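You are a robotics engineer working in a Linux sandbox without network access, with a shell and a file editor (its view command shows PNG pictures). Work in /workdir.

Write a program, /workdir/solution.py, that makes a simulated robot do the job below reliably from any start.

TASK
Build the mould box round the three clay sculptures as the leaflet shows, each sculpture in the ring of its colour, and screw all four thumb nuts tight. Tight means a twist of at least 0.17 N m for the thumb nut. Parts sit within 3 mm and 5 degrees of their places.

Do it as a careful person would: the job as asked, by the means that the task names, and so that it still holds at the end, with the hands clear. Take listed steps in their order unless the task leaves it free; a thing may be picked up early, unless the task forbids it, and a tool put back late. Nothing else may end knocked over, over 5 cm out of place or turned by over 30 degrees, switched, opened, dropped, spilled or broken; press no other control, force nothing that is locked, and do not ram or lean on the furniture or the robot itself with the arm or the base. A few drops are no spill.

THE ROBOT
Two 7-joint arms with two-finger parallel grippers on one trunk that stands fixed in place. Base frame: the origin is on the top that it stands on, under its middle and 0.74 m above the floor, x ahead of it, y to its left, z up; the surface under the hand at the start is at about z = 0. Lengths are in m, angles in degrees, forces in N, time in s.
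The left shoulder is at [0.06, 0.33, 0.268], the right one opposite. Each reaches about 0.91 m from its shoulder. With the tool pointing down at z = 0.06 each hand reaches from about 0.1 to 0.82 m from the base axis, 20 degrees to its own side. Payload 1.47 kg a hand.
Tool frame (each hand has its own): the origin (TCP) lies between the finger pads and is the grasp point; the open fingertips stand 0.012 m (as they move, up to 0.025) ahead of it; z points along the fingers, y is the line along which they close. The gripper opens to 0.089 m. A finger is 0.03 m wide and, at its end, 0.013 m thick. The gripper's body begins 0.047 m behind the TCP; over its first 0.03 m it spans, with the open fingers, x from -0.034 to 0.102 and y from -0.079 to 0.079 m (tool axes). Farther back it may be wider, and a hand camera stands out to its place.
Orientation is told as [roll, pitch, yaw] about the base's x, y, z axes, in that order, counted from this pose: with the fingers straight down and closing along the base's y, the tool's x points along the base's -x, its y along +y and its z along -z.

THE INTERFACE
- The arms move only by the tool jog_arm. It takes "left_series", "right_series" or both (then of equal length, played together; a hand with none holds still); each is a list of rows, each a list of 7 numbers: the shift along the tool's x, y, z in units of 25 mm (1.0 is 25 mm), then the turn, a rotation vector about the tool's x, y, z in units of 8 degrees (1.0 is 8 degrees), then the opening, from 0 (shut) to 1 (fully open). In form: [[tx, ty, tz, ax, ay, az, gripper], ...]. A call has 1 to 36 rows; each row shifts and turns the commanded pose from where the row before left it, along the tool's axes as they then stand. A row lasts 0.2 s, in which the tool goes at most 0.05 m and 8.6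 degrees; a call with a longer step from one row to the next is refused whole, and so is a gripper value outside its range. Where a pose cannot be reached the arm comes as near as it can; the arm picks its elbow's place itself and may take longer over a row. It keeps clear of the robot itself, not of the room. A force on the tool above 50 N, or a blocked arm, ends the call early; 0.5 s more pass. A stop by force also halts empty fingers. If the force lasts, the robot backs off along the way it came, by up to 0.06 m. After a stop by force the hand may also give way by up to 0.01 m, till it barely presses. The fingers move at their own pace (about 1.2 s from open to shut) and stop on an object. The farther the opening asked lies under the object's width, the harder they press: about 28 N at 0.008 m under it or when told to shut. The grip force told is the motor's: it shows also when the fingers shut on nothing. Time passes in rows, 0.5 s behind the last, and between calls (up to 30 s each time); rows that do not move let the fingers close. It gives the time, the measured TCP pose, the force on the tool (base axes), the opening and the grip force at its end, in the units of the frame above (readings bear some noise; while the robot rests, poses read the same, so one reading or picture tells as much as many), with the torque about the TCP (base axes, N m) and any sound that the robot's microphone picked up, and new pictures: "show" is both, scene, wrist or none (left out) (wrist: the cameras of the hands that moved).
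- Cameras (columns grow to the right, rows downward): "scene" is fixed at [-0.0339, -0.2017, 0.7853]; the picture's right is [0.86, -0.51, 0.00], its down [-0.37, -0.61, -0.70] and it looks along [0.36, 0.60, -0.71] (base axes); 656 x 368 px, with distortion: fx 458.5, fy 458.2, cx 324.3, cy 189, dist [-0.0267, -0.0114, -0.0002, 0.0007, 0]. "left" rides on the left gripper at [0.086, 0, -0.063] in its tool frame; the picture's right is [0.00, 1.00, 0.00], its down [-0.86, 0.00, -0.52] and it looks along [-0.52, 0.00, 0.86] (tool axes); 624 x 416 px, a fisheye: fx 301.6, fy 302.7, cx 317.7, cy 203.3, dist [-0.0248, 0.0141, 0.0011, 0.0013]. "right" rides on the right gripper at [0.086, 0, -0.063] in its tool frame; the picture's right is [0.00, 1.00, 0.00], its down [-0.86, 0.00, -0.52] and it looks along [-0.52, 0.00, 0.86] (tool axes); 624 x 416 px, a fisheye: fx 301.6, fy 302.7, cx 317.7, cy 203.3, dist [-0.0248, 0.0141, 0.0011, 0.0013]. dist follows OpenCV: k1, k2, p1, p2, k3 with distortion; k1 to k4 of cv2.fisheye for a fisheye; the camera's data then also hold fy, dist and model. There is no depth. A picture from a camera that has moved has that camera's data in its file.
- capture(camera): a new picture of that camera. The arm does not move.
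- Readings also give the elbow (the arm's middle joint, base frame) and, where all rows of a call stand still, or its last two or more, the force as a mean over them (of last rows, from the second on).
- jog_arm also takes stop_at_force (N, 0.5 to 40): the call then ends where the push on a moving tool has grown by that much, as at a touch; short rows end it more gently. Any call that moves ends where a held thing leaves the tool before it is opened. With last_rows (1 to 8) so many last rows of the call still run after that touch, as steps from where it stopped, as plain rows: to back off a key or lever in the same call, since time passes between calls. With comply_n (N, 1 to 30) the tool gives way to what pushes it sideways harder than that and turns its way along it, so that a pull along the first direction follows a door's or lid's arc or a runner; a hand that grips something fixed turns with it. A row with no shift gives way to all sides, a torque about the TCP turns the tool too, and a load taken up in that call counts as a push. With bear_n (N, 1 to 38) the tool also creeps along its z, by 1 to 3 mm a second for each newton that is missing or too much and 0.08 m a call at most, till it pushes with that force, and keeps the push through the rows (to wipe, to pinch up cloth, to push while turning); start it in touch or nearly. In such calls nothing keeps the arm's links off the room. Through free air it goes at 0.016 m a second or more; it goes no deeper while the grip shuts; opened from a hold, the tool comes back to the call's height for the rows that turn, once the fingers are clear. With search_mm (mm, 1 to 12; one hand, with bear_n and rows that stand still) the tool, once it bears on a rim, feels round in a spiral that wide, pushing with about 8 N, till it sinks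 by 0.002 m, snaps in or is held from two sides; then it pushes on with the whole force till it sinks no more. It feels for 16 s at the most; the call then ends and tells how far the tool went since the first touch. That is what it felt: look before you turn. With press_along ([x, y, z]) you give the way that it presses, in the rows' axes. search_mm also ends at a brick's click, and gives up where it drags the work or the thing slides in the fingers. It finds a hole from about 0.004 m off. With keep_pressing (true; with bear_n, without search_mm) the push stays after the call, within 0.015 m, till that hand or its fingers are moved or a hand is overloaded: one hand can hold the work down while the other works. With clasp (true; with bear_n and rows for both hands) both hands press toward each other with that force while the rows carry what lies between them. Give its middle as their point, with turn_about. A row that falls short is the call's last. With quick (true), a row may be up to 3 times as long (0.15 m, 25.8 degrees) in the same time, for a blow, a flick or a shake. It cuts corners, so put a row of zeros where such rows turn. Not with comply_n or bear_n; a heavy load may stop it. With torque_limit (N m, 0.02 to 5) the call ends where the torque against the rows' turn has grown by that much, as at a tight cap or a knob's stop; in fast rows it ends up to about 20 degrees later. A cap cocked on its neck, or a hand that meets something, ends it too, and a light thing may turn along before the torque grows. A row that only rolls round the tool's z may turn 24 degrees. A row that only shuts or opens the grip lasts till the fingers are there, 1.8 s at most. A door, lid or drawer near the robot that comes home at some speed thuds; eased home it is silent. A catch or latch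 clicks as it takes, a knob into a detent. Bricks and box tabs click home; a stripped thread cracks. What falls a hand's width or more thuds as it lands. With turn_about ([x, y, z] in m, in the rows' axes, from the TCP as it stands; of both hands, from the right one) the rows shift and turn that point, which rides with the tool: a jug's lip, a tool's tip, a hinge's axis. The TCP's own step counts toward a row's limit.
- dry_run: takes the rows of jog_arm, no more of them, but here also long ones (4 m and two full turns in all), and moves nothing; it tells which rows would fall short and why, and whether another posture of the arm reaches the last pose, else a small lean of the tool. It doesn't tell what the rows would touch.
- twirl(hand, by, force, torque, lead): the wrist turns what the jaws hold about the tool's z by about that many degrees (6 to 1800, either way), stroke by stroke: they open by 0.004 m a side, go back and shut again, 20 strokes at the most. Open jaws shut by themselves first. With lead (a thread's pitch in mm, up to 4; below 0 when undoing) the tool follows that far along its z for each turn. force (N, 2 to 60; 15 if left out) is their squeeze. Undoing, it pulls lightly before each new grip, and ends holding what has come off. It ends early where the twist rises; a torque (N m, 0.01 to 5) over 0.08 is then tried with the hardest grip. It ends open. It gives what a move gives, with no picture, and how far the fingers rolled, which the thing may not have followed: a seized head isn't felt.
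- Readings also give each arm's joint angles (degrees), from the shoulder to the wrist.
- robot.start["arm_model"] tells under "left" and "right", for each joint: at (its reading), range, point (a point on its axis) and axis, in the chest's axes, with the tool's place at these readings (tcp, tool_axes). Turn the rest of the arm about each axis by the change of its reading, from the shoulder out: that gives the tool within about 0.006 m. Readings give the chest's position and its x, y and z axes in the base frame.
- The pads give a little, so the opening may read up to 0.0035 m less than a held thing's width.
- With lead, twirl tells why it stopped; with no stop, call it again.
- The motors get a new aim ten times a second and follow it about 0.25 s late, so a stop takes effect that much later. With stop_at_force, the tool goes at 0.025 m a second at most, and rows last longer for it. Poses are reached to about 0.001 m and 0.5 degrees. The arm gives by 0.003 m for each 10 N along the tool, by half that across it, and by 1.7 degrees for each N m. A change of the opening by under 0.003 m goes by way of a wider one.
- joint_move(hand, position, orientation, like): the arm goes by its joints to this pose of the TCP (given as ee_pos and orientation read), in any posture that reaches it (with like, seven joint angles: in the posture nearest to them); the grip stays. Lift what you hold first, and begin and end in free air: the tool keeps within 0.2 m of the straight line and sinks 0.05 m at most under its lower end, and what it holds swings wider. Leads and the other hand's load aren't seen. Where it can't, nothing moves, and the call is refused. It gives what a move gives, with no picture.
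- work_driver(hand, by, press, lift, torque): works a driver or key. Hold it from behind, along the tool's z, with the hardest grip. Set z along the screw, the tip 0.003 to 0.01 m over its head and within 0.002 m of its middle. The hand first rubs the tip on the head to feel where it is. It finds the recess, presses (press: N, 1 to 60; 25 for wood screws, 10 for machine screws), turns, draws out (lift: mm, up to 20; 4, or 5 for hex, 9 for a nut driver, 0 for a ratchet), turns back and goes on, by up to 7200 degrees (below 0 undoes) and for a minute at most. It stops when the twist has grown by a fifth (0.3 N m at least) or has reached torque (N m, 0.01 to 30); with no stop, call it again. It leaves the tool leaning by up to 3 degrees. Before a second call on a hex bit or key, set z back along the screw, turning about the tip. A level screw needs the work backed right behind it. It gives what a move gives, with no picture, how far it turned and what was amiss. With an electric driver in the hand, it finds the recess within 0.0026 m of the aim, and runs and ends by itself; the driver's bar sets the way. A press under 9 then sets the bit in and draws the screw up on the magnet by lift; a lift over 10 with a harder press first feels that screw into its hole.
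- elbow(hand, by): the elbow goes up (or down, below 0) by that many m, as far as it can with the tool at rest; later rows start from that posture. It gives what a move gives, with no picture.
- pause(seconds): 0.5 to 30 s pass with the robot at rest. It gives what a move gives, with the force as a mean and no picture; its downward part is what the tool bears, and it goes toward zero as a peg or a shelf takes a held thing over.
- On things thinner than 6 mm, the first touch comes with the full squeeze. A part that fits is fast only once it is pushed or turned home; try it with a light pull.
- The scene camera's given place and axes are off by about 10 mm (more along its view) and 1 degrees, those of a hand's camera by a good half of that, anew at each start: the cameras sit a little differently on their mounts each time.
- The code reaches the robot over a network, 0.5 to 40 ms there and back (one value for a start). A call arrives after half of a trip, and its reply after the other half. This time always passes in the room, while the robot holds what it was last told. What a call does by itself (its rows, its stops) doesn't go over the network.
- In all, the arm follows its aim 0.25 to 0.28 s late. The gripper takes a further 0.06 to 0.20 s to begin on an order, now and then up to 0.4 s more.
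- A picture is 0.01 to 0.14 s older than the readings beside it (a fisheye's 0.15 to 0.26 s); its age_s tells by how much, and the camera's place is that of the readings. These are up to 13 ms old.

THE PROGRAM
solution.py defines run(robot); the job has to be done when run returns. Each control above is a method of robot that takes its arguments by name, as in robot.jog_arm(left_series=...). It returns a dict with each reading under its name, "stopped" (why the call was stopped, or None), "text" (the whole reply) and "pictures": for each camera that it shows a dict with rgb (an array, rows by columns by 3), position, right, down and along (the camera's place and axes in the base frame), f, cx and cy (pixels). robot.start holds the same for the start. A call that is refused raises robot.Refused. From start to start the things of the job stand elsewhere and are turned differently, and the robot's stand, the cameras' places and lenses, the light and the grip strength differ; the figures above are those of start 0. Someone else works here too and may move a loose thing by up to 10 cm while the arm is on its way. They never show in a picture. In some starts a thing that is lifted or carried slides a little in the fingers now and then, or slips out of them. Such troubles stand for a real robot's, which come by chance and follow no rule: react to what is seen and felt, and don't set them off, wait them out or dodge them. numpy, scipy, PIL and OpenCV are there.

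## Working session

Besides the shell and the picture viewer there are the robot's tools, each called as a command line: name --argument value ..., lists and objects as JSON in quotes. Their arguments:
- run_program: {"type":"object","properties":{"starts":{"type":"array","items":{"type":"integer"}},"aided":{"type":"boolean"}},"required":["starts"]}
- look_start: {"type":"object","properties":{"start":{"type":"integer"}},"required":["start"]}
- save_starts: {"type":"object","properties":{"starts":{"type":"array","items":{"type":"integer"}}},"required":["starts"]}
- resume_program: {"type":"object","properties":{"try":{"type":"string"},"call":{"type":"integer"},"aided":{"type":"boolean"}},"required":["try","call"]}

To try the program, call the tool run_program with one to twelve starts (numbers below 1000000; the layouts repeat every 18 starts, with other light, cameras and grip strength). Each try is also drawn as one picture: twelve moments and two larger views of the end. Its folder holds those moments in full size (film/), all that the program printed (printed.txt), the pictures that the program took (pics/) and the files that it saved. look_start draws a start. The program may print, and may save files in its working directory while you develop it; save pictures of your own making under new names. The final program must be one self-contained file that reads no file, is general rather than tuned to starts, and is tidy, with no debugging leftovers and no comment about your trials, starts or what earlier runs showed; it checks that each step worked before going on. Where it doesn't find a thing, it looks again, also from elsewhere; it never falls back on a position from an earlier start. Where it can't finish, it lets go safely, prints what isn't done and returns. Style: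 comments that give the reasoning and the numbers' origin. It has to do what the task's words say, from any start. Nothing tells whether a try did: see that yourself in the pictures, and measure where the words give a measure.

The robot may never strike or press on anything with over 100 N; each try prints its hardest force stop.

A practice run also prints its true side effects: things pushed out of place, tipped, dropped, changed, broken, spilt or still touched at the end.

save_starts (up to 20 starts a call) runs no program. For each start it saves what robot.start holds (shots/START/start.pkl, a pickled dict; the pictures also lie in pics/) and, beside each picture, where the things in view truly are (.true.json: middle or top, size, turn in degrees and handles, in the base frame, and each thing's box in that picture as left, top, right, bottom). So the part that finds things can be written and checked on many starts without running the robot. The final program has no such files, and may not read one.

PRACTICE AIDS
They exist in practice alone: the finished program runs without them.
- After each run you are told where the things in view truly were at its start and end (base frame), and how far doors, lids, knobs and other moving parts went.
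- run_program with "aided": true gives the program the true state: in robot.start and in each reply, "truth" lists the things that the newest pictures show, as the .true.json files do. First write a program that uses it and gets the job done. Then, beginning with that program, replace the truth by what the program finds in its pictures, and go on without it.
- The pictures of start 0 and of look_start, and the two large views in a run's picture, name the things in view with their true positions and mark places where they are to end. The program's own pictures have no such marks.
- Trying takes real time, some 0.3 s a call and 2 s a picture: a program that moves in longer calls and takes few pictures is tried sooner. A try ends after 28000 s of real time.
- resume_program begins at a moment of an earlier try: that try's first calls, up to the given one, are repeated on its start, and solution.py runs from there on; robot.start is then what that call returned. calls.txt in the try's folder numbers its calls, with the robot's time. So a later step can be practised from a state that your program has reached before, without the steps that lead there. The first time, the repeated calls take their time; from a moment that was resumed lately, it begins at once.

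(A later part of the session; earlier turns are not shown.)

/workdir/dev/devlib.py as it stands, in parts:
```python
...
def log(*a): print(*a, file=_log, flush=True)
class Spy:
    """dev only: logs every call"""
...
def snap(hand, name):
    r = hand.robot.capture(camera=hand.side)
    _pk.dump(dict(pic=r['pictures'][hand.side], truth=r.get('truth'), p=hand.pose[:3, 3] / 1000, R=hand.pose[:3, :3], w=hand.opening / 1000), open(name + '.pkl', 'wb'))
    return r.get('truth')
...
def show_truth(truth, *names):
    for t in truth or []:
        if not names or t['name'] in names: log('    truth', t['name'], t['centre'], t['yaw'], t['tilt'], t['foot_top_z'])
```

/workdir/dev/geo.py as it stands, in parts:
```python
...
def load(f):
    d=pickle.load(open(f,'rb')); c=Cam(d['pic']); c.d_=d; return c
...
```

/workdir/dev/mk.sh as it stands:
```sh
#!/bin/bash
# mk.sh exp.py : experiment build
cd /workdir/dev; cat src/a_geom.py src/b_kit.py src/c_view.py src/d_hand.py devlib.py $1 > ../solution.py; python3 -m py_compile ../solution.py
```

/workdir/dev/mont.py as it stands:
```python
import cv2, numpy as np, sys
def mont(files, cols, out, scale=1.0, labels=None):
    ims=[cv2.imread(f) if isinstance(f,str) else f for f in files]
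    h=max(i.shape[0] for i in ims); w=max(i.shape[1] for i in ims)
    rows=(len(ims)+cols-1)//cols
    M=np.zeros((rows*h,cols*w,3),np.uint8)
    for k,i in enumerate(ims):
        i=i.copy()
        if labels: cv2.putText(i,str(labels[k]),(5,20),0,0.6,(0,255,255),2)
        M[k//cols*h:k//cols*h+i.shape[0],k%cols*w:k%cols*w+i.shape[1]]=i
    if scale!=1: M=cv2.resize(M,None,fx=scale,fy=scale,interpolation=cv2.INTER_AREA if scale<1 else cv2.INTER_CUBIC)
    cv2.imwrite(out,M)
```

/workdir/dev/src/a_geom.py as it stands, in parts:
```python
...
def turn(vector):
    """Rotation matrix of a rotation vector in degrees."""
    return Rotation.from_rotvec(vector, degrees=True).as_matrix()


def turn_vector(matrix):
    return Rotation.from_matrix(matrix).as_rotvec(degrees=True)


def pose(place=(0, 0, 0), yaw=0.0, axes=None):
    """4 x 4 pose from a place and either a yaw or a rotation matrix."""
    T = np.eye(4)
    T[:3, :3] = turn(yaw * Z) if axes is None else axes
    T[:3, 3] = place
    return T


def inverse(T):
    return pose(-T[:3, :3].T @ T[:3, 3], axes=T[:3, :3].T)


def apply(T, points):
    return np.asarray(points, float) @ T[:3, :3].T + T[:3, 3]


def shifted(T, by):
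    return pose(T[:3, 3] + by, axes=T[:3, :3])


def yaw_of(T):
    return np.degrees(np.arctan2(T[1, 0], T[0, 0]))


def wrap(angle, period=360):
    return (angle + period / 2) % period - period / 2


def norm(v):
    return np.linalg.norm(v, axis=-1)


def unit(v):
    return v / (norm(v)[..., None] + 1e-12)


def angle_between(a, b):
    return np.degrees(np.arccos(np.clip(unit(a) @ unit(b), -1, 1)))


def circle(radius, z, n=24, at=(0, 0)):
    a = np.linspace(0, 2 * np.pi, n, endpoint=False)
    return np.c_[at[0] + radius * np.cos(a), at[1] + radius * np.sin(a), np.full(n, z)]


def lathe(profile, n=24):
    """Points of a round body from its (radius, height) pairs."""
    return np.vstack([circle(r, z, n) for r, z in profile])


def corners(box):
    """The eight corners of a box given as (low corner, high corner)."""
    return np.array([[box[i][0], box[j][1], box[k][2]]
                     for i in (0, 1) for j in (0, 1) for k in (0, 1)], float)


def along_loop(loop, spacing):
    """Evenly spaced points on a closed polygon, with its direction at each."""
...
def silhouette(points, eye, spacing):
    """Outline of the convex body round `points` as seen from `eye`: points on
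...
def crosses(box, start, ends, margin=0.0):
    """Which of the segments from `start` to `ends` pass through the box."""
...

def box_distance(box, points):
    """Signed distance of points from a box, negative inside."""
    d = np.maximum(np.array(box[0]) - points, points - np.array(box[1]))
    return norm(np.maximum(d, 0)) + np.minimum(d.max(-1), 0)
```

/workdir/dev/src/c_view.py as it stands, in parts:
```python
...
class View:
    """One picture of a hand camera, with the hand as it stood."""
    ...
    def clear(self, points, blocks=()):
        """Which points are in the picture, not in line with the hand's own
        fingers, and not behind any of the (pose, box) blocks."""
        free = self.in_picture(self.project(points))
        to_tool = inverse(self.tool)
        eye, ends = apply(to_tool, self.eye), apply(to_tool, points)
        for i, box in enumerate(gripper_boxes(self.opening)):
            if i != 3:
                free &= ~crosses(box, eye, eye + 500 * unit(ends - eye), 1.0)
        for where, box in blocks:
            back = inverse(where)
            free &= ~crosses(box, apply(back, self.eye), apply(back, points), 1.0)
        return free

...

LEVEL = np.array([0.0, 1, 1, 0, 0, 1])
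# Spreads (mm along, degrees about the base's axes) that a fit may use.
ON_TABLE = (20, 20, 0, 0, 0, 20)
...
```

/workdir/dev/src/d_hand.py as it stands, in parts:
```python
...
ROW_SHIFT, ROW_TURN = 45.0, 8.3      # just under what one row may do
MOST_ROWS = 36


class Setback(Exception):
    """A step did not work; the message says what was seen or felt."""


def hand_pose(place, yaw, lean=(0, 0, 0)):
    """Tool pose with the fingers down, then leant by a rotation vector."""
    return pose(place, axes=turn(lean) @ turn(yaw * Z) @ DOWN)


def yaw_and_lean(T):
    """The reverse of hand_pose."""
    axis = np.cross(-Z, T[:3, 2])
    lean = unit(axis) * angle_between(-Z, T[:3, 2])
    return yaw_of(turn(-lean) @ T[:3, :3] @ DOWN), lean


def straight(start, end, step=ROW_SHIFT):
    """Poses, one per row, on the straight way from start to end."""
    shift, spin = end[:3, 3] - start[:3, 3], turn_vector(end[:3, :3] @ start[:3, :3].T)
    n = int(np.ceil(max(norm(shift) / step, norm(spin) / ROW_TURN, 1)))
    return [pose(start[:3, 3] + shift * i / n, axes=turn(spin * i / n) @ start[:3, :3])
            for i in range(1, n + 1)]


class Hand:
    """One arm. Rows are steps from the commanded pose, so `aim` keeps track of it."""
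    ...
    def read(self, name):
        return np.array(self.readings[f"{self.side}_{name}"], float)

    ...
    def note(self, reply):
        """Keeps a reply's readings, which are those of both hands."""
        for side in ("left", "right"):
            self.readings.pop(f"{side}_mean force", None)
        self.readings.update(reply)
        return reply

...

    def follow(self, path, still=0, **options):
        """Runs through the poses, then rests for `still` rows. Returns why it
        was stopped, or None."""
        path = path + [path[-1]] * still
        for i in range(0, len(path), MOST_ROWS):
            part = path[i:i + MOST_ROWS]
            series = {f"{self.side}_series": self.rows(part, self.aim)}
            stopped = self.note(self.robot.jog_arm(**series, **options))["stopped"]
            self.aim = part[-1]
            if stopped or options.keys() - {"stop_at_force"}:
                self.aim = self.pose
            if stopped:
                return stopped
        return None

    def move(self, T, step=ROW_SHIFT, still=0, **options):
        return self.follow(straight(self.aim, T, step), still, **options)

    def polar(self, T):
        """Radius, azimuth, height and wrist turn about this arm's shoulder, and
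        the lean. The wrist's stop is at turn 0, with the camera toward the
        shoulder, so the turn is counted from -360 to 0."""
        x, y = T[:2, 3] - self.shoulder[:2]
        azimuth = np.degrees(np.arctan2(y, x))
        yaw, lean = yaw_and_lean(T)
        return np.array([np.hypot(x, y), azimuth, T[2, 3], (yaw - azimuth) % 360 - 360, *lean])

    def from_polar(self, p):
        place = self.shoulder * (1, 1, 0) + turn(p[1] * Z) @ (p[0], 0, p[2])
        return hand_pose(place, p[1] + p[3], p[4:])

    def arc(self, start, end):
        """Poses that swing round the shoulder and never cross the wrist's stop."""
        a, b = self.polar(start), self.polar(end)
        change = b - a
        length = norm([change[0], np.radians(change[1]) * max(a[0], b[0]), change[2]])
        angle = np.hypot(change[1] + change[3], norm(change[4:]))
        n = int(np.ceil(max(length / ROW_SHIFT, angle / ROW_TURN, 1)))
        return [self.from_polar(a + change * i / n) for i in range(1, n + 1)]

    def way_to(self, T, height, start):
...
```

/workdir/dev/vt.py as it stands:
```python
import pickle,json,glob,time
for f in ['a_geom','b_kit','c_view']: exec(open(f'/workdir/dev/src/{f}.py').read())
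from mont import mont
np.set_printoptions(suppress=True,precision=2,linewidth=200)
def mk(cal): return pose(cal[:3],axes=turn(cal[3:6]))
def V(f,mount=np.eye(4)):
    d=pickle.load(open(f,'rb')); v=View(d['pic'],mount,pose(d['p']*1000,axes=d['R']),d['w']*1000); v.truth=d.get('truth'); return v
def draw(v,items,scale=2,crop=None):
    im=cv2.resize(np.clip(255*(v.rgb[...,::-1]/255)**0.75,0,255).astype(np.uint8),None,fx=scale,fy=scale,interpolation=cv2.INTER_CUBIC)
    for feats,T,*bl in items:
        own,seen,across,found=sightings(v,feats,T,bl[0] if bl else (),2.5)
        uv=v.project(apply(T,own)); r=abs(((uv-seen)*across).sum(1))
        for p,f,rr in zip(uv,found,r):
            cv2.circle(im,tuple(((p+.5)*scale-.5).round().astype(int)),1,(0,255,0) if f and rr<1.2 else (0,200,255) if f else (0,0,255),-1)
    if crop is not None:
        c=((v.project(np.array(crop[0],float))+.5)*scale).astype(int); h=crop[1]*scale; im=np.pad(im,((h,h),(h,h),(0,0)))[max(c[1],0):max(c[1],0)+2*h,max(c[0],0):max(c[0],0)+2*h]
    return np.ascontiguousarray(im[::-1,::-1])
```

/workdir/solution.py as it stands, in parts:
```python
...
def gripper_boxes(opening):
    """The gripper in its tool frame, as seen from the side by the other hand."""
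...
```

View /workdir/v/a.png

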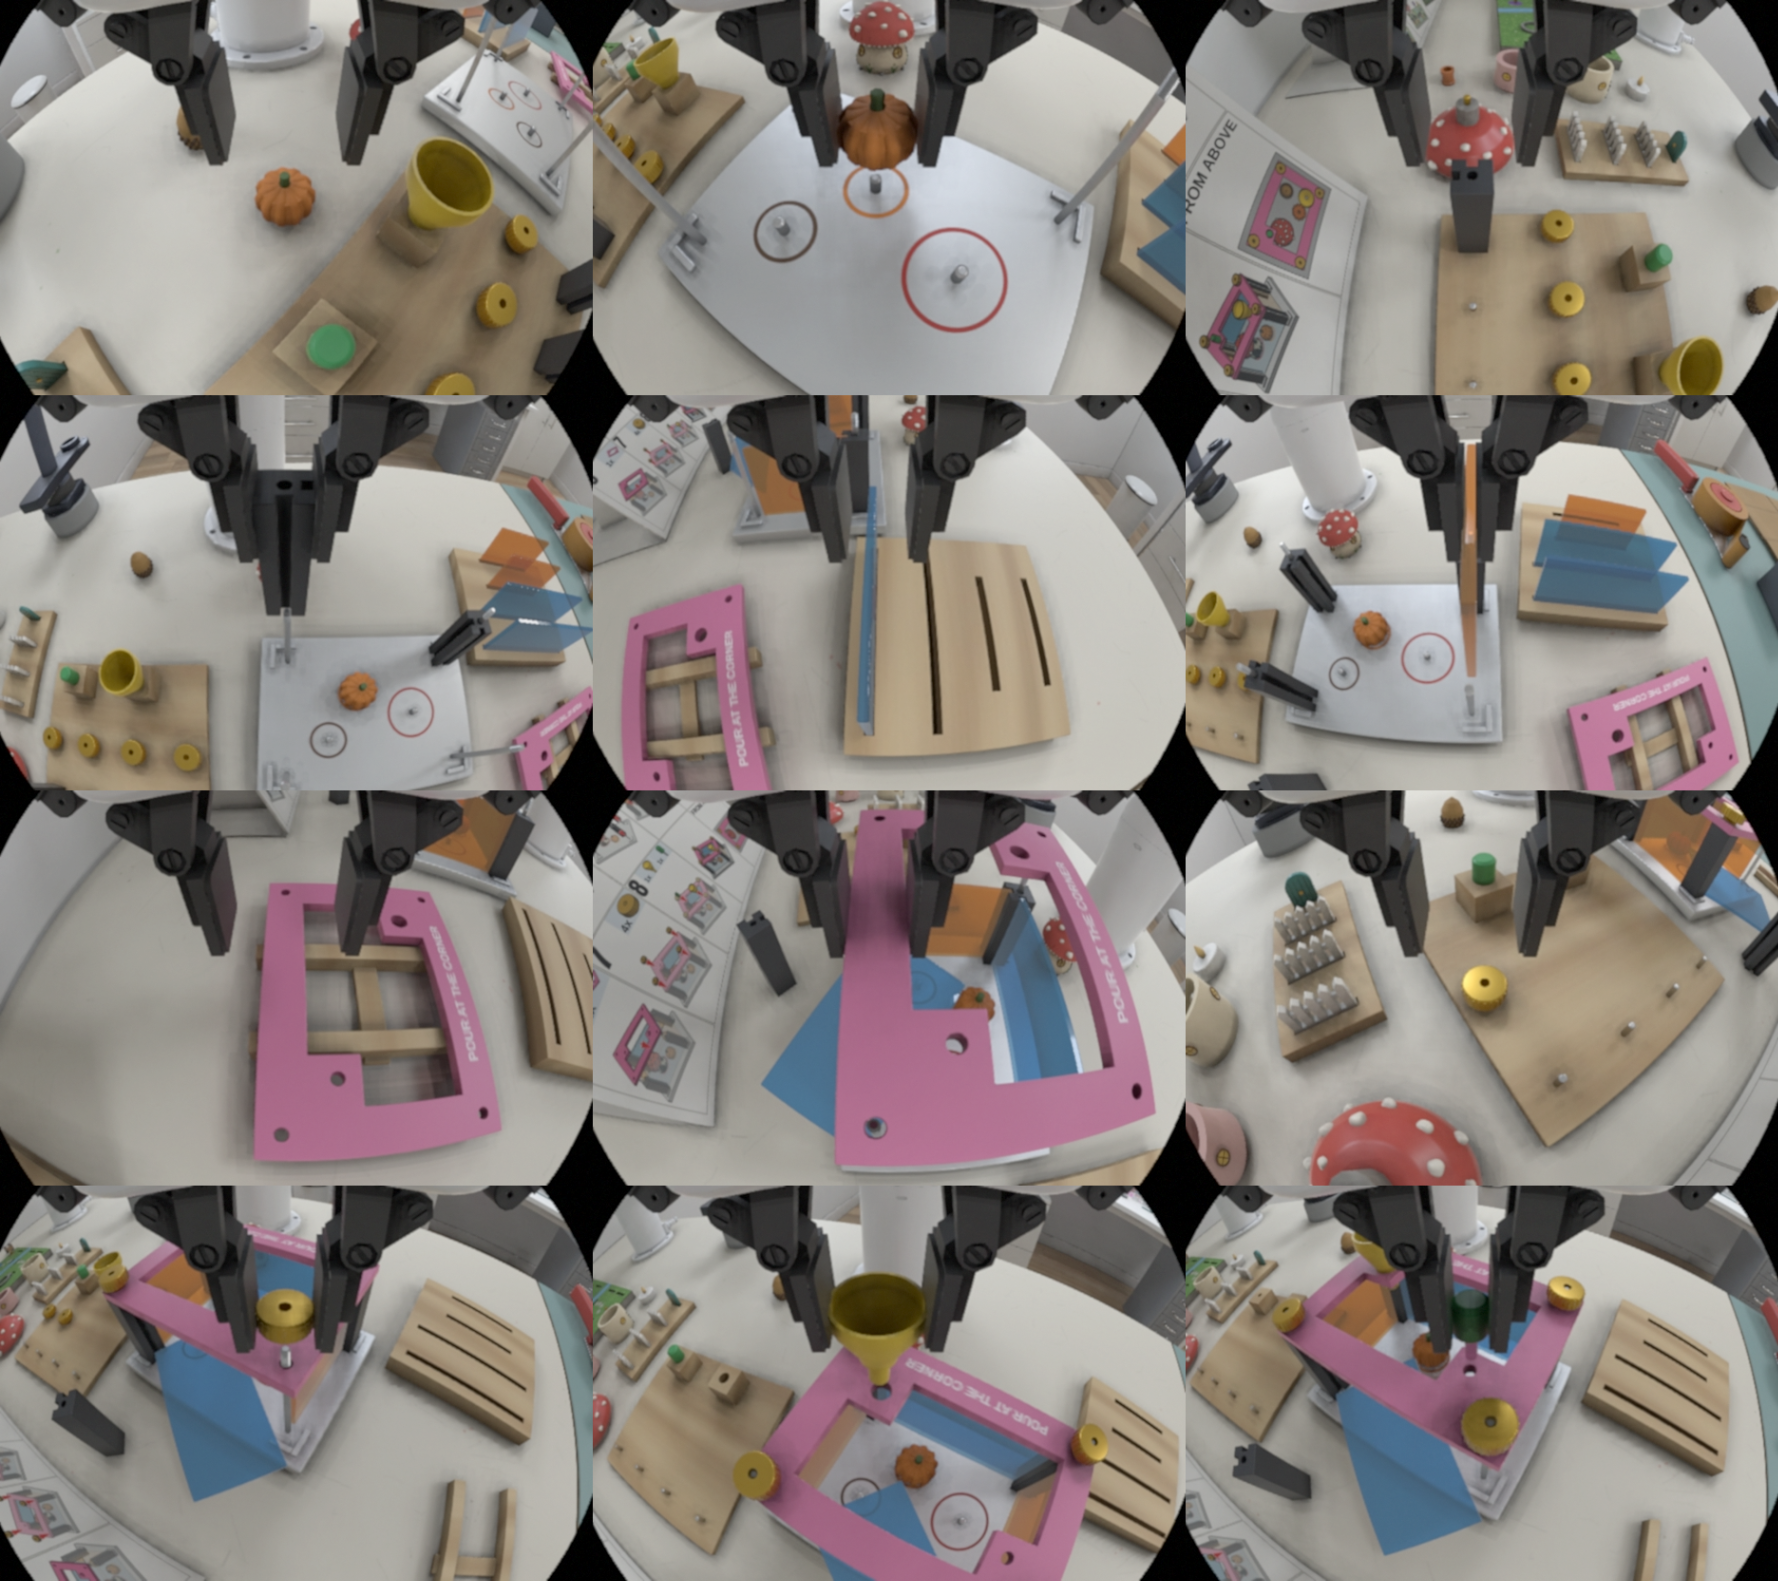

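```bash
cd /workdir/dev; python3 - <<'EOF'
s=open('src/a_geom.py').read()
a=s.index('def box_distance')
s=s[:a]+'''def box_surface(box, spacing=2.5):
    low, high = np.array(box, float)
    lines = [np.linspace(a, b, int((b - a) / spacing) + 2) for a, b in zip(low, high)]
    grid = np.stack(np.meshgrid(*lines), -1).reshape(-1, 3)
    return grid[((grid == low) | (grid == high)).any(1)]


def lathe_surface(profile, spacing=2.5):
    """Points all over a round body, with its two ends closed."""
    line = np.array([(0, profile[0][1]), *profile, (0, profile[-1][1])], float)
    fine = [a + (b - a) * t for a, b in zip(line, line[1:])
            for t in np.linspace(0, 1, int(norm(b - a) / spacing) + 2)]
    return np.vstack([circle(r, z, int(2 * np.pi * r / spacing) + 4) for r, z in fine])
'''
open('src/a_geom.py','w').write(s)
EOF
cat > src/b_kit.py <<'EOF'


# ---------------------------------------------------------------- the gripper

FULL_OPENING = 89.0
DOWN = np.diag([-1.0, 1.0, -1.0])      # tool axes at orientation zero
CAMERA_PLACE = np.array([86.0, 0, -63])
CAMERA_AXIS = unit(np.array([-0.52, 0, 0.86]))
# Boxes in the tool frame, measured from the side with the other hand's camera.
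HAND_BODY = [((-27, -52, -150), (27, 52, -45)),         # motor housing
             ((-9, -85, -90), (9, 85, -44)),            # knuckles
             ((-58, -18, -120), (-27, 18, -75))]        # box on its back
HAND_CAMERA = ((27, -16, -125), (108, 16, -58))


def fingertip(opening):
    """How far the fingertips stand ahead of the TCP. They swing on 55 mm links,
    from 12 mm when open to 24.3 mm when shut."""
    return np.sqrt(55 ** 2 - (opening / 2 - 9) ** 2) - 30


def finger_boxes(opening, width=None):
    """Fingers and their links; with `width`, all they sweep in closing on it."""
    width = opening if width is None else width
    tip, boxes = fingertip(width), []
    for x, outer, z0, z1 in ((15.5, 14, tip - 50, tip), (14, 33, tip - 78, tip - 46)):
        boxes.append(((-x, width / 2, z0), (x, opening / 2 + outer, z1)))
        boxes.append(((-x, -opening / 2 - outer, z0), (x, -width / 2, z1)))
    return boxes


@functools.lru_cache(maxsize=None)
def finger_points(opening, width):
    return np.vstack([box_surface(box, 5) for box in finger_boxes(opening, width)])


HAND_POINTS = np.vstack([box_surface(box, 11) for box in HAND_BODY + [HAND_CAMERA]]
                        + [lathe_surface([(48, -290), (48, -150)], 16)])


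# ---------------------------------------------------------------- the kit
# Sizes are the kit's own, measured with the calibrated hand camera. Each part's
# origin is the middle of its underside.

PLATE_TOP = 14.0
ROD_TOP = 114.0
ROD_RADIUS = 2.5
RODS = [(78, 52), (-78, 52), (-78, -52), (78, -52)]
POST_TOP = PLATE_TOP + 80
FRAME_TOP = POST_TOP + 8
PEG_HEIGHT = 10.0
# Ring colour: its middle (where the peg is) and its radius.
RINGS = {"red": ((-38, 2), 23.35), "orange": ((16, -20), 15.33), "brown": ((42, 22), 15.33)}
RING_HEIGHT = 14.7

# `tool` is the hand's pose in the part's frame, `opening` the gap it comes with.
Grasp = collections.namedtuple("Grasp", "tool width opening cost")


def pinches(middles, axes, width, reaches, play, cost=0.0):
    """Grasps that close along `axes` on a part `width` thick at `middles`, from
    every side, with the fingertips going `reaches` past that point. The first
    reach is the firmest; `play` is the gap left beside each finger."""
    grasps = []
    for middle, y, (rank, reach), angle in itertools.product(
            middles, axes, enumerate(reaches), np.arange(0, 360, 7.5)):
        z = turn(angle * y) @ (X if abs(y[2]) > 0.5 else -Z)
        tool = pose(middle + (reach - fingertip(width)) * z, axes=np.c_[np.cross(y, z), y, z])
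        grasps.append(Grasp(tool, width, min(width + 2 * play, FULL_OPENING), cost + rank))
    return grasps


def round_pinches(height, width, reaches, play=8):
    return pinches([(0, 0, height)], circle(1, 0, 24), width, reaches, play)


class Kind:
    """A sort of part. `body` is the convex hull of what shows in its colour,
    `surface` all of it; `period` is the turn after which its outline repeats
    (0 if it is round)."""

    def __init__(self, name, colour, body, surface, grasps, period=0):
        self.name, self.colour, self.body, self.surface = name, colour, body, surface
        self.grasps, self.period = grasps, period
        self.box = (surface.min(0), surface.max(0))
        self.size = norm(self.box[1] - self.box[0])
        self.middle = (body.min(0) + body.max(0)) / 2
        self.blocks = [self.box]

    def outline(self, eye, spacing):
        return silhouette(self.body, eye, spacing)

    def features(self, eye, spacing):
        """What a picture from `eye` should show, as (cue, points, outward)."""
        return [(self.colour, *self.outline(eye, spacing))]


def round_kind(name, colour, profile, grasps, below=(), above=()):
    """`profile` is the coloured part; `below` and `above` are of other colours."""
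    return Kind(name, colour, lathe(profile), lathe_surface([*below, *profile, *above]), grasps)


def block_kind(name, colour, size, grasps, period):
    box = ((-size[0] / 2, -size[1] / 2, 0), (size[0] / 2, size[1] / 2, size[2]))
    return Kind(name, colour, corners(box), box_surface(box), grasps, period)


def wall_kind(name, colour, length):
    """Walls are pinched by their faces; one that lies flat, across its edges."""
    end = length / 2 - 14
    grasps = pinches([(0, 0, 70)], [Y, -Y], 5, [12], 8)
    grasps += pinches([(x, 0, z) for x in (-24, 24) for z in (70, 10)] + [(0, 0, 10)], [Y, -Y], 5, [12], 8, 3)
    grasps += pinches([(x, 0, z) for x in (-end, end) for z in (66, 14)], [Y, -Y], 5, [10], 8, 6)
    grasps += pinches([(x, 0, 40) for x in (-end, 0, end)], [Z, -Z], 80, [1, -4, -8], 8, 8)
    return block_kind(name, colour, (length, 5, 80), grasps, 180)


class FrameKind(Kind):
    """The clamp frame also shows the edges of its window and holes."""

    WINDOW = np.array([(-66, -40), (-66, 14), (-40, 14), (-40, 40),
                       (66, 40), (66, -14), (38, -14), (38, -40)], float)
    FUNNEL_HOLE, PIN_HOLE = (52, -26), (-52, 26)

    def __init__(self):
        bars = [((-90, -64, 0), (90, -40, 8)), ((-90, 40, 0), (90, 64, 8)),
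                ((-90, -40, 0), (-66, 40, 8)), ((66, -40, 0), (90, 40, 8)),
                ((-66, 14, 0), (-40, 40, 8)), ((38, -40, 0), (66, -14, 8))]
        grasps = pinches([(0, 52, 4), (0, -52, 4)], [Y, -Y], 24, [6, 2], 9)
        super().__init__("clamp frame", "pink", corners(((-90, -64, 0), (90, 64, 8))),
                         np.vstack([box_surface(bar) for bar in bars]), grasps, 180)
        self.blocks = bars
        self.middle = np.array([0.0, 52, 8])

    def outline(self, eye, spacing):
        rim, rim_out = silhouette(self.body, eye, spacing)
        on, way = along_loop(np.c_[self.WINDOW, np.zeros(8)], spacing)
        out = np.cross(way, Z)
        # A window side that faces the eye ends at its lower edge, others at the upper.
        on[:, 2] = np.where(np.sum(out * (eye - on), axis=1) > 0, 0, 8)
        return np.vstack([rim, on]), np.vstack([rim_out, out])


class BaseKind(Kind):
    """The base shows its plate's upper edge, the rods and the rings."""

    def __init__(self):
        plate = ((-103, -77, 0), (103, 77, PLATE_TOP))
        rods = [((x - 2.5, y - 2.5, PLATE_TOP), (x + 2.5, y + 2.5, ROD_TOP)) for x, y in RODS]
        pegs = [((x - 3, y - 3, PLATE_TOP), (x + 3, y + 3, PLATE_TOP + PEG_HEIGHT)) for (x, y), _ in RINGS.values()]
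        super().__init__("base", "steel", corners(plate),
                         np.vstack([box_surface(box) for box in [plate] + rods + pegs]), [], 180)
        self.blocks = rods
        self.middle = np.array([0.0, 0, PLATE_TOP])

    def outline(self, eye, spacing):
        top = np.array([(-103, -77), (103, -77), (103, 77), (-103, 77)], float)
        on, way = along_loop(np.c_[top, np.full(4, PLATE_TOP)], spacing)
        return on, np.cross(way, Z)

    def rings(self):
        points = [circle(r, RING_HEIGHT, 32, at) for at, r in RINGS.values()]
        return np.vstack(points), np.tile(circle(1, 0, 32), (3, 1))

    def features(self, eye, spacing):
        rods = np.array([(x, y, z) for x, y in RODS for z in np.arange(26, ROD_TOP - 3, 4)])
        return [("step", *self.outline(eye, spacing)), ("ring", *self.rings()),
                ("rod", rods, unit(np.cross(Z, rods - eye)))]


BASE = BaseKind()
FRAME = FrameKind()
ACORN = round_kind("acorn", "tan", [(7, 0), (12, 4), (13.5, 12), (11.5, 22), (7, 31), (1, 36)],
                   round_pinches(12, 27, [9, 6, 3]))
PUMPKIN = round_kind("pumpkin", "orange", [(8, 0), (14, 5), (16.5, 13), (14, 21), (8, 26)],
                     round_pinches(13, 33, [9, 6, 3]), above=[(2.5, 26), (2.5, 33)])
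COTTAGE = round_kind("cottage", "red", [(23, 30), (25, 33), (24, 39), (20, 46), (13, 52), (5, 55)],
                     round_pinches(33, 51, [13, 8]), below=[(20, 0)])
POST = block_kind("corner post", "dark", (22, 22, 80),
                  pinches([(0, 0, 64)], [X, Y, -X, -Y], 22, [14, 8, 3], 7)
                  + pinches([(0, 0, z) for z in (48, 32, 16)], [X, Y, -X, -Y], 22, [8, 3], 7, 4), 90)
SHORT_WALL = wall_kind("short wall", "amber", 91)
LONG_WALL = wall_kind("long wall", "blue", 143)
NUT = round_kind("thumb nut", "yellow", [(12, 0), (12, 14)], round_pinches(9, 24.5, [7, 4, 1], 7))
FUNNEL = round_kind("funnel", "yellow", [(7, 18), (17, 38), (20, 50), (20, 54)],
                    round_pinches(52, 40, [13, 8]), below=[(5.5, 0), (5.5, 18)])
PIN = round_kind("depth pin", "green", [(8, 18), (8, 36), (6, 38)],
                 round_pinches(29, 16, [8, 4, 1]), below=[(3, 0), (3, 18)])
EOF
sed -i '1s/^/import collections\nimport functools\nimport itertools\n\n/' src/a_geom.py
python3 - <<'EOF'
s=open('/workdir/dev/src/c_view.py').read()
s=s.replace('''        for i, box in enumerate(gripper_boxes(self.opening)):
            if i != 3:
                free &= ~crosses(box, eye, eye + 500 * unit(ends - eye), 1.0)
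''','''        for box in HAND_BODY + finger_boxes(self.opening):
            free &= ~crosses(box, eye, eye + 500 * unit(ends - eye), 1.0)
''').replace("LEVEL = np.array([0.0, 1, 1, 0, 0, 1])\n","")
open('/workdir/dev/src/c_view.py','w').write(s)
EOF
time python3 -c "
from vt import *
for k in (ACORN,POST,LONG_WALL,FRAME): print(k.name,len(k.grasps),len(k.surface))
print(len(HAND_POINTS),len(finger_points(36,22)))"
```

```text
acorn 3456 781
corner post 1728 1352
long wall 1824 4376
clamp frame 384 7134
1298 1312
real	0m4.931s
user	0m2.795s
sys	0m1.092s
```

```bash
cd /workdir/dev; python3 - <<'EOF'
s=open('src/a_geom.py').read()
s=s.replace("return Rotation.from_rotvec(vector, degrees=True).as_matrix()","return cv2.Rodrigues(np.radians(np.asarray(vector, float)))[0]")
s=s.replace("import functools\n","import functools\nimport heapq\n")
open('src/a_geom.py','w').write(s)
s=open('src/d_hand.py').read()
a=s.index('    def follow'); 
s=s[:a]+'''    def follow(self, path, still=0, **options):
        """Runs through the poses, then rests for `still` rows. Returns why it
        was stopped, or None."""
        path = path + [path[-1]] * still
        for i in range(0, len(path), MOST_ROWS):
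            part = path[i:i + MOST_ROWS]
            series = {f"{self.side}_series": self.rows(part, self.aim)}
            reply = self.note(self.robot.jog_arm(**series, **options))
            stopped = reply["stopped"] or ("out of reach" if "out of reach" in reply["text"] else None)
            self.aim = self.pose if stopped or "bear_n" in options else part[-1]
            if stopped:
                return stopped
        return None

    def move(self, T, step=ROW_SHIFT, still=0, **options):
        return self.follow(straight(self.aim, T, step), still, **options)

    def go(self, path, still=0):
        """A move through free air, which nothing should stop."""
        stopped = self.follow(path, still)
        if stopped:
            raise Setback(stopped)

    def can_follow(self, path):
        reply = self.robot.dry_run(**{f"{self.side}_series": self.rows(path, self.aim)})
        return "fall short" not in reply["text"]

    def polar(self, T):
        """Radius, azimuth, height and wrist turn about this arm's shoulder, and
        the lean. The wrist's stop is at turn 0, with the camera toward the
        shoulder, so the turn is counted from -360 to 0."""
        x, y = T[:2, 3] - self.shoulder[:2]
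        azimuth = np.degrees(np.arctan2(y, x))
        yaw, lean = yaw_and_lean(T)
        return np.array([np.hypot(x, y), azimuth, T[2, 3], (yaw - azimuth) % 360 - 360,
                         *(turn(-azimuth * Z) @ lean)])

    def from_polar(self, p):
        swing = turn(p[1] * Z)
        return hand_pose(self.shoulder * (1, 1, 0) + swing @ (p[0], 0, p[2]), p[1] + p[3], swing @ p[4:])

    def arc(self, start, end, coarse=1):
        """Poses that swing round the shoulder, never cross the wrist's stop,
        and bow out from the arm's own column."""
        a, b = self.polar(start), self.polar(end)
        change = b - a
        bow = min(max(COLUMN_BERTH - min(a[0], b[0]), 0), abs(change[1]) + abs(change[3]))
        shares = np.linspace(0, 1, 41)
        fine = a + shares[:, None] * change
        fine[:, 0] += np.clip(COLUMN_BERTH - fine[:, 0], 0, bow * np.minimum(1, 5 * np.minimum(shares, 1 - shares)))
        poses = [self.from_polar(p) for p in fine]
        rows = np.cumsum([0] + [max(norm(Q[:3, 3] - P[:3, 3]) / ROW_SHIFT, 1e-6,
                                    norm(turn_vector(Q[:3, :3] @ P[:3, :3].T)) / ROW_TURN)
                                for P, Q in zip(poses, poses[1:])])
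        marks = np.linspace(0, rows[-1], int(np.ceil(rows[-1] / coarse)) + 1)[1:]
        return [self.from_polar(np.array([np.interp(m, rows, column) for column in fine.T])) for m in marks]

    def way(self, start, end, floor, load=np.zeros((0, 3)), coarse=1):
        """Straight up till hand and load clear the height `floor`, round the
        shoulder, and straight down to `end`."""
        points = np.vstack([HAND_POINTS, finger_points(0, 0), load])
        hang = max(-(points @ T[2, :3]).min() for T in [start] + self.arc(start, end, 2))
        first, last = (shifted(T, max(floor + hang - T[2, 3], 0) * Z) for T in (start, end))
        rise, sink = (straight(P, Q, ROW_SHIFT * coarse) if abs(P[2, 3] - Q[2, 3]) > 1 else []
                      for P, Q in ((start, first), (last, end)))
        return rise + self.arc(first, last, coarse) + sink

    def strain(self, tools):
        """How awkward each of an array of tool poses is; infinite if hopeless."""
        place, z = tools[..., :3, 3], tools[..., :3, 2]
        inward = unit((self.shoulder - place) * (1, 1, 0))
        wrist = place - WRIST_BEHIND * z + WRIST_ASIDE * unit(inward - z * np.sum(inward * z, -1)[..., None])
        span = norm(wrist - self.shoulder)
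        lean = np.degrees(np.arccos(np.clip(-z[..., 2], -1, 1)))
        roll = np.degrees(np.arcsin(np.abs(tools[..., 2, 1]).clip(0, 1)))
        sideways = np.cross(Z, inward)
        twist = np.abs(np.degrees(np.arctan2(np.sum(tools[..., :3, 1] * inward, -1),
                                             np.sum(tools[..., :3, 1] * sideways, -1))))
        cost = (lean / 6 + roll / 3 + twist / 90 + np.maximum(twist - 125, 0) / 8
                + np.maximum(160 - span, 0) / 6 + np.maximum(span - 590, 0) / 8)
        return np.where((lean < 62) & (roll < 30) & (twist < 165) & (span > 112) & (span < 640), cost, np.inf)

    def settle(self, T, point=(0, 0, 0), within=0.5, tries=3):
        """Joint friction leaves the tool up to 1 mm off its aim; this trims
        that away for a point given in the tool frame."""
        for _ in range(tries):
            miss = apply(T, point) - apply(self.pose, point)
            if norm(miss[:2]) < within and abs(miss[2]) < 1.5:
                break
            self.go(straight(self.aim, shifted(self.aim, 0.8 * miss)), still=1)
        # Whatever the trim was, this is now the command that gives T.
        self.aim = T

    def set_grip(self, opening):
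        self.asked = opening
        return self.follow([self.aim])

    def look(self):
        picture = self.robot.capture(camera=self.side)["pictures"][self.side]
        return View(picture, self.mount, self.pose, self.opening)
'''
s=s.replace("MOST_ROWS = 36\n","""MOST_ROWS = 36
# From the arm's model: the wrist joint lies this far behind the TCP and toward
# the arm. It can be 110 to 650 mm from the shoulder.
WRIST_BEHIND, WRIST_ASIDE = 247.0, 76.0
COLUMN_RADIUS = 72.0
COLUMN_BERTH = 215.0                 # column, camera and 35 mm to spare
""")
open('src/d_hand.py','w').write(s)
EOF
cat > src/e_plan.py <<'EOF'


# ---------------------------------------------------------------- planning a grasp

class Room:
    """How high things stand on the table, as a map seen from above. The hand
    comes and goes vertically, so being above the map is being clear."""

    CELL, ORIGIN, SHAPE = 2.0, np.array([-250.0, -650]), (520, 860)
    MARGINS = (2, 6, 12, 22)
    FINGER_COSTS = (np.inf, 4, 1, 0, 0)      # by the number of margins kept
    BODY_COSTS = (np.inf, np.inf, 7, 2.5, 0)
    CLUTTER = 80.0                           # things that are not ours may stand this high

    def __init__(self, points):
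        heights = np.zeros(self.SHAPE, np.float32)
        np.maximum.at(heights, self.cells(points), points[:, 2])
        self.grown = []
        for margin in self.MARGINS:
            size = 2 * int(margin / self.CELL) + 1
            disc = cv2.getStructuringElement(cv2.MORPH_ELLIPSE, (size, size))
            self.grown.append(cv2.dilate(heights, disc) + margin / 4)
        self.known = {}

    def cells(self, points):
        index = np.round((points[:, :2] - self.ORIGIN) / self.CELL).astype(int)
        return tuple(np.clip(index, 0, np.array(self.SHAPE) - 1).T)

    def margins_kept(self, points):
        cells = self.cells(points)
        return sum(bool((points[:, 2] >= heights[cells]).all()) for heights in self.grown)

    def tightness(self, tool, grasp):
        """The cost of having the hand at this pose; infinite if it would touch."""
        key = (np.round(tool, 2) + 0.0).tobytes(), grasp.width, grasp.opening
        if key not in self.known:
            fingers = apply(tool, finger_points(grasp.opening, grasp.width))
            body = apply(tool, HAND_POINTS) - 6 * Z
            self.known[key] = (self.FINGER_COSTS[self.margins_kept(fingers)]
                               + self.BODY_COSTS[self.margins_kept(body)]
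                               + max(self.CLUTTER - body[:, 2].min(), 0) / 12)
        return self.known[key]


def transfers(hand, room, kind, start, targets):
    """Yields (cost, grasp, index of the target) for taking a part from `start`
    to one of the `targets` in one grasp, the easiest first."""
    tools = np.array([grasp.tool for grasp in kind.grasps])
    picks = start @ tools
    usable = np.flatnonzero(np.isfinite(hand.strain(picks)))
    grasps, picks = [kind.grasps[i] for i in usable], picks[usable]
    places = np.array(targets)[:, None] @ tools[usable]
    turning = 1 - np.sum(places[..., :3, 0] * picks[..., :3, 0], -1)
    costs = hand.strain(picks) + hand.strain(places) + turning / 3 + [grasp.cost for grasp in grasps]
    # Clearance is the dear part, so it is only worked out as far as needed.
    waiting = []
    for t, g in zip(*np.unravel_index(np.argsort(costs, axis=None), costs.shape)):
        while waiting and waiting[0][0] <= costs[t, g]:
            cost, best_g, best_t = heapq.heappop(waiting)
            yield cost, grasps[best_g], best_t
        if np.isinf(costs[t, g]):
            return
        cost = costs[t, g] + room.tightness(picks[g], grasps[g])
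        if np.isfinite(cost):
            cost += room.tightness(places[t, g], grasps[g])
        if np.isfinite(cost):
            heapq.heappush(waiting, (cost, g, t))
EOF
sed -i 's#src/d_hand.py devlib#src/d_hand.py src/e_plan.py devlib#' mk.sh
sed -i "s/\['a_geom','b_kit','c_view'\]/['a_geom','b_kit','c_view','d_hand','e_plan']/" vt.py
cat > t2.py <<'EOF'
from vt import *
NAMES={'mould box base':BASE,'clay cottage':COTTAGE,'clay pumpkin':PUMPKIN,'clay acorn':ACORN,'corner post':POST,'short wall':SHORT_WALL,'long wall':LONG_WALL,'clamp frame':FRAME,'pouring funnel':FUNNEL,'depth pin':PIN,'thumb nut':NUT}
def world(s):
    th=[]
    for t in json.load(open(f'/workdir/shots/{s}/pics/000_scene.true.json'))['things']:
        T=pose(np.r_[t['centre'][:2],t['foot_top_z'][0]]*1000,t['yaw'])
        for k in range(4 if t['name']=='thumb nut' else 1): th.append([NAMES[t['name']],T@pose((57*k,0,0))])
    return th
if __name__=='__main__':
  for s in range(18):
    rd=pickle.load(open(f'/workdir/shots/{s}/start.pkl','rb')); H=Hand(None,'left',rd); th=world(s); B=th[0][1]
    fixed=np.vstack([lathe_surface([(72,0),(72,340)],3)[::1]+(x,y,0) for x,y in ((60,330),(60,-330),(0,0))]); fixed=fixed[fixed[:,2]>339]
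    spin=lambda at:[B@pose(at,a) for a in range(0,360,15)]
    jobs=[(ACORN,spin((42,22,14))),(PUMPKIN,spin((16,-20,14))),(COTTAGE,spin((-38,2,14)))]+[(POST,[B@pose((*r,14),a)]) for r,a in zip(RODS,(180,-90,0,90))]
    jobs+=[(SHORT_WALL,[B@pose((x,0,14),a) for a in (90,-90)]) for x in (-78,78)]+[(LONG_WALL,[B@pose((0,y,14),a) for a in (0,180)]) for y in (52,-52)]+[(FRAME,[B@pose((0,0,94))])]+[(NUT,spin((*r,102))) for r in RODS]+[(FUNNEL,spin((52,-26,82))),(PIN,spin((-52,26,82)))]
    done=[]; out=[]; t0=time.time()
    for kind,targets in jobs:
        i=[i for i,t in enumerate(th) if t[0] is kind and i not in done][0]
        room=Room(np.vstack([fixed]+[apply(t[1],t[0].surface) for j,t in enumerate(th) if j!=i]))
        p=next(transfers(H,room,kind,th[i][1],targets),None); done.append(i)
        if p is None: out.append(kind.name[:4]+':NONE'); th[i][1]=targets[0]; continue
        l=angle_between(-Z,(th[i][1]@p[1].tool)[:3,2]); th[i][1]=targets[p[2]]
        if p[0]>4 or l>1: out.append(f'{kind.name[:8]}:{p[0]:.0f}/{l:.0f}')
    print(s,f'{time.time()-t0:.1f}s',*out)
EOF
python3 t2.py
```

```text
0 3.5s acorn:10/8 pumpkin:17/15 cottage:13/15 corner p:9/8 long wal:3/8 thumb nu:5/8
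1 2.0s acorn:11/8 pumpkin:19/15 cottage:13/15 thumb nu:6/0
2 2.4s acorn:13/0 pumpkin:16/15 cottage:21/15 corner p:9/15 long wal:3/8 thumb nu:5/0 thumb nu:5/8
3 1.9s acorn:10/0 pumpkin:12/8 cottage:18/23 corner p:4/8 thumb nu:7/0
4 1.8s acorn:16/15 pumpkin:11/8 cottage:18/23 corner p:4/0 thumb nu:4/0
5 2.3s acorn:19/15 pumpkin:13/15 cottage:29/23 corner p:13/23 short wa:5/8 long wal:3/8 thumb nu:10/15
6 2.3s acorn:10/0 pumpkin:17/8 cottage:16/23 corner p:7/8 long wal:3/8 thumb nu:10/8 thumb nu:5/0
7 1.8s acorn:15/15 pumpkin:9/8 cottage:19/23 corner p:5/8 thumb nu:9/8
8 1.7s acorn:19/15 pumpkin:10/8 cott:NONE corner p:5/8 thumb nu:9/8
9 1.5s acorn:19/15 pumpkin:13/15 cottage:15/15 corner p:8/8 long wal:4/8 thumb nu:5/8
10 2.2s acorn:14/0 pumpkin:13/8 cottage:11/23 corner p:4/0 thumb nu:6/0
11 1.9s acorn:10/0 pumpkin:10/8 cottage:18/23 corner p:5/8 thumb nu:11/15
12 3.6s acorn:10/0 pumpkin:19/23 cottage:14/15 corner p:4/0 thumb nu:7/0
13 2.0s acorn:10/0 pumpkin:8/0 cottage:6/8 corner p:5/0 corner p:8/15 shor:NONE short wa:13/23 long wal:4/0 thumb nu:5/0
14 1.7s acorn:10/0 pumpkin:9/8 cottage:12/15 thumb nu:5/0
15 1.3s acorn:10/0 pumpkin:13/8 cottage:8/15 thumb nu:4/0
16 1.7s acorn:10/0 pumpkin:9/8 cottage:14/23 thumb nu:7/8
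17 1.9s acorn:15/15 pumpkin:24/23 cottage:9/15 corner p:6/8 long wal:6/0 thumb nu:4/0 thumb nu:4/0
```

```bash
cd /workdir/dev; python3 - <<'EOF'
from t2 import *
for s in (13,8,5):
    for k,T in world(s):
        if k.name in('short wall','long wall','cottage','base','acorn','pumpkin'): print(s,k.name,T[:2,3],round(yaw_of(T)),round(norm(T[:2,3]-(60,330))))
d='../runs/008_start1/'
ims=[]
for n in ['gx1','gx2','gy1','gy0']:
    p=pickle.load(open(d+n+'.pkl','rb'))['pic']['rgb'][::-1,::-1,::-1]; ims.append(np.ascontiguousarray(p[:330,130:500]))
mont(ims,4,'../v/a.png',1.2)
EOF
```

```text
13 base [329.  46.] -94 391
13 cottage [ 120. -134.] -90 468
13 pumpkin [199. -84.] -116 437
13 acorn [ 206. -156.] -84 507
13 short wall [177. 300.] -89 121
13 short wall [219. 300.] -89 162
13 long wall [261. 301.] -89 203
13 long wall [303. 301.] -89 245
8 base [307. 423.] -98 264
8 cottage [169. 348.] -93 110
8 pumpkin [217. 186.] -54 213
8 acorn [139. 214.] -84 140
8 short wall [121. 702.] -103 377
8 short wall [162. 693.] -103 377
8 long wall [203. 684.] -103 382
8 long wall [244. 675.] -103 391
5 base [252. 437.] -105 220
5 cottage [137. 259.] -84 105
5 pumpkin [152. 192.] -91 166
5 acorn [ 75. 194.] -102 137
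5 short wall [125. 672.] -73 348
5 short wall [165. 684.] -73 369
5 long wall [205. 696.] -73 394
5 long wall [246. 709.] -73 422
```

View /workdir/v/a.png

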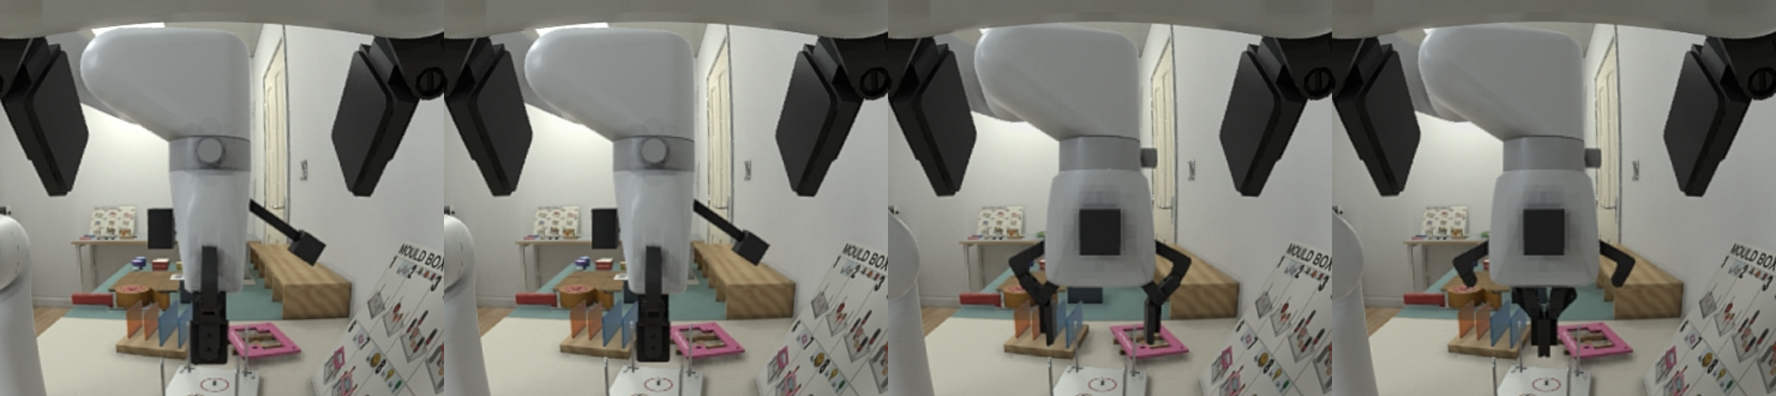

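```bash
cd /workdir/dev; cat > e4.py <<'EOF'
NAMES={'mould box base':BASE,'clay cottage':COTTAGE,'clay pumpkin':PUMPKIN,'clay acorn':ACORN,'corner post':POST,'short wall':SHORT_WALL,'long wall':LONG_WALL,'clamp frame':FRAME,'pouring funnel':FUNNEL,'depth pin':PIN,'thumb nut':NUT}
def run(robot):
    robot = Spy(robot); rd = dict(robot.start)
    L, R = Hand(robot, 'left', rd), Hand(robot, 'right', rd)
    th = []
    for t in robot.start['truth']:
        T = pose(np.r_[t['centre'][:2], t['foot_top_z'][0]] * 1000, t['yaw'])
        for k in range(4 if t['name'] == 'thumb nut' else 1): th.append([NAMES[t['name']], T @ pose((57 * k, 0, 0))])
    B = th[0][1]
    fixed = np.vstack([lathe_surface([(72, 339), (72, 340)], 3) + (x, y, 0) for x, y in ((60, 330), (60, -330), (0, 0))])
    SHOW = np.array([330, 130, 260.])
    def cam(target, d, az, el):
        along = turn(az * Z) @ (np.cos(np.radians(el)), 0, -np.sin(np.radians(el)))
        T = hand_pose((0, 0, 0), az, turn(az * Z) @ (0, -(90 - el - 31.2), 0))
        T[:3, 3] = target - d * along - T[:3, :3] @ CAMERA_PLACE
        return T
    R.go(R.way(R.aim, hand_pose((330, -300, 300), -100), 200))
    view = cam(SHOW + (0, 0, -15), 185, 90, 8)
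    log('view', view, R.polar(view), R.can_follow(R.way(R.aim, view, 150, coarse=3)))
    R.go(R.way(R.aim, view, 150), still=2)
    spin = lambda T: [T @ pose(yaw=a) for a in range(0, 360, 15)]
    jobs = [(ACORN, spin(B @ pose((42, 22, 14)))), (PUMPKIN, spin(B @ pose((16, -20, 14)))), (COTTAGE, spin(B @ pose((-38, 2, 14)))), (NUT, None), (FUNNEL, None), (PIN, None), (POST, None), (SHORT_WALL, None)]
    for kind, targets in jobs:
        i = [i for i, t in enumerate(th) if t[0] is kind][0]; T = th[i][1]; targets = targets or [T]
        room = Room(np.vstack([fixed] + [apply(t[1], t[0].surface) for j, t in enumerate(th) if j != i]))
        for n, (cost, g, k) in enumerate(transfers(L, room, kind, T, targets)):
            G, P = T @ g.tool, targets[k] @ g.tool
            load = apply(inverse(g.tool), kind.surface[::7])
            ok = L.can_follow(L.way(L.aim, G, 130, coarse=4) + L.way(G, P, 130, load, coarse=4))
            log('PLAN', kind.name, cost, L.polar(G), L.polar(P), ok)
            if ok or n > 8: break
        if not ok: continue
        try:
            L.asked = g.opening
            L.go(L.way(L.aim, shifted(G, 60 * Z), 130), still=3); snap(L, kind.name + 'pre')
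            L.go(straight(L.aim, shifted(G, 30 * Z)))
            L.move(G, step=5, stop_at_force=6, still=1); L.settle(G)
            L.set_grip(0); held = inverse(L.pose) @ T
            L.go(straight(L.aim, shifted(G, 20 * Z), 7))
            S = pose(SHOW - kind.middle * Z - 15 * Z, 0)
            S = min((S @ pose(yaw=a) @ inverse(held) for a in range(0, 360, 5)), key=lambda A: abs(wrap(yaw_and_lean(A)[0] + 90)))
            L.go(L.way(L.aim, S, 130, load), still=4)
            r = robot.capture(camera='right'); _pk.dump(dict(pic=r['pictures']['right'], truth=r['truth'], p=R.pose[:3, 3] / 1000, R=R.pose[:3, :3], w=R.opening / 1000, part=L.pose @ held), open(kind.name + 'side.pkl', 'wb'))
            L.go(straight(L.aim, shifted(S, 75 * Z)), still=4)
            r = robot.capture(camera='right'); _pk.dump(dict(pic=r['pictures']['right'], truth=r['truth'], p=R.pose[:3, 3] / 1000, R=R.pose[:3, :3], w=R.opening / 1000, part=L.pose @ held), open(kind.name + 'under.pkl', 'wb'))
            P = targets[k] @ inverse(held)
            L.go(L.way(L.aim, shifted(P, 30 * Z), 130, load), still=3); snap(L, kind.name + 'held')
            L.go(straight(L.aim, shifted(P, 14 * Z), 8), still=1); L.settle(shifted(P, 14 * Z), held[:3, 3])
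            for j in range(3):
                L.move(shifted(L.aim, (P[2, 3] - 3 - L.aim[2, 3]) * Z), step=4, stop_at_force=6, still=2)
                if L.pose[2, 3] - P[2, 3] < 1.5: break
                L.follow([L.aim], still=2, bear_n=6, search_mm=4, press_along=(-L.aim[2, :3]).tolist())
            log('DEPTH', kind.name, L.pose[:3, 3] - P[:3, 3], j)
            L.set_grip(g.opening); L.go(straight(L.aim, shifted(L.aim, 80 * Z)), still=3)
            t = snap(L, kind.name + 'done'); show_truth(t, [n for n in NAMES if NAMES[n] is kind][0]); log('want', targets[k][:3, 3])
            th[i][1] = targets[k]
        except Setback as e:
            log('SETBACK', e); L.set_grip(70); L.move(shifted(L.aim, 60 * Z))
EOF
./mk.sh e4.py
```

```text
(no output)
```

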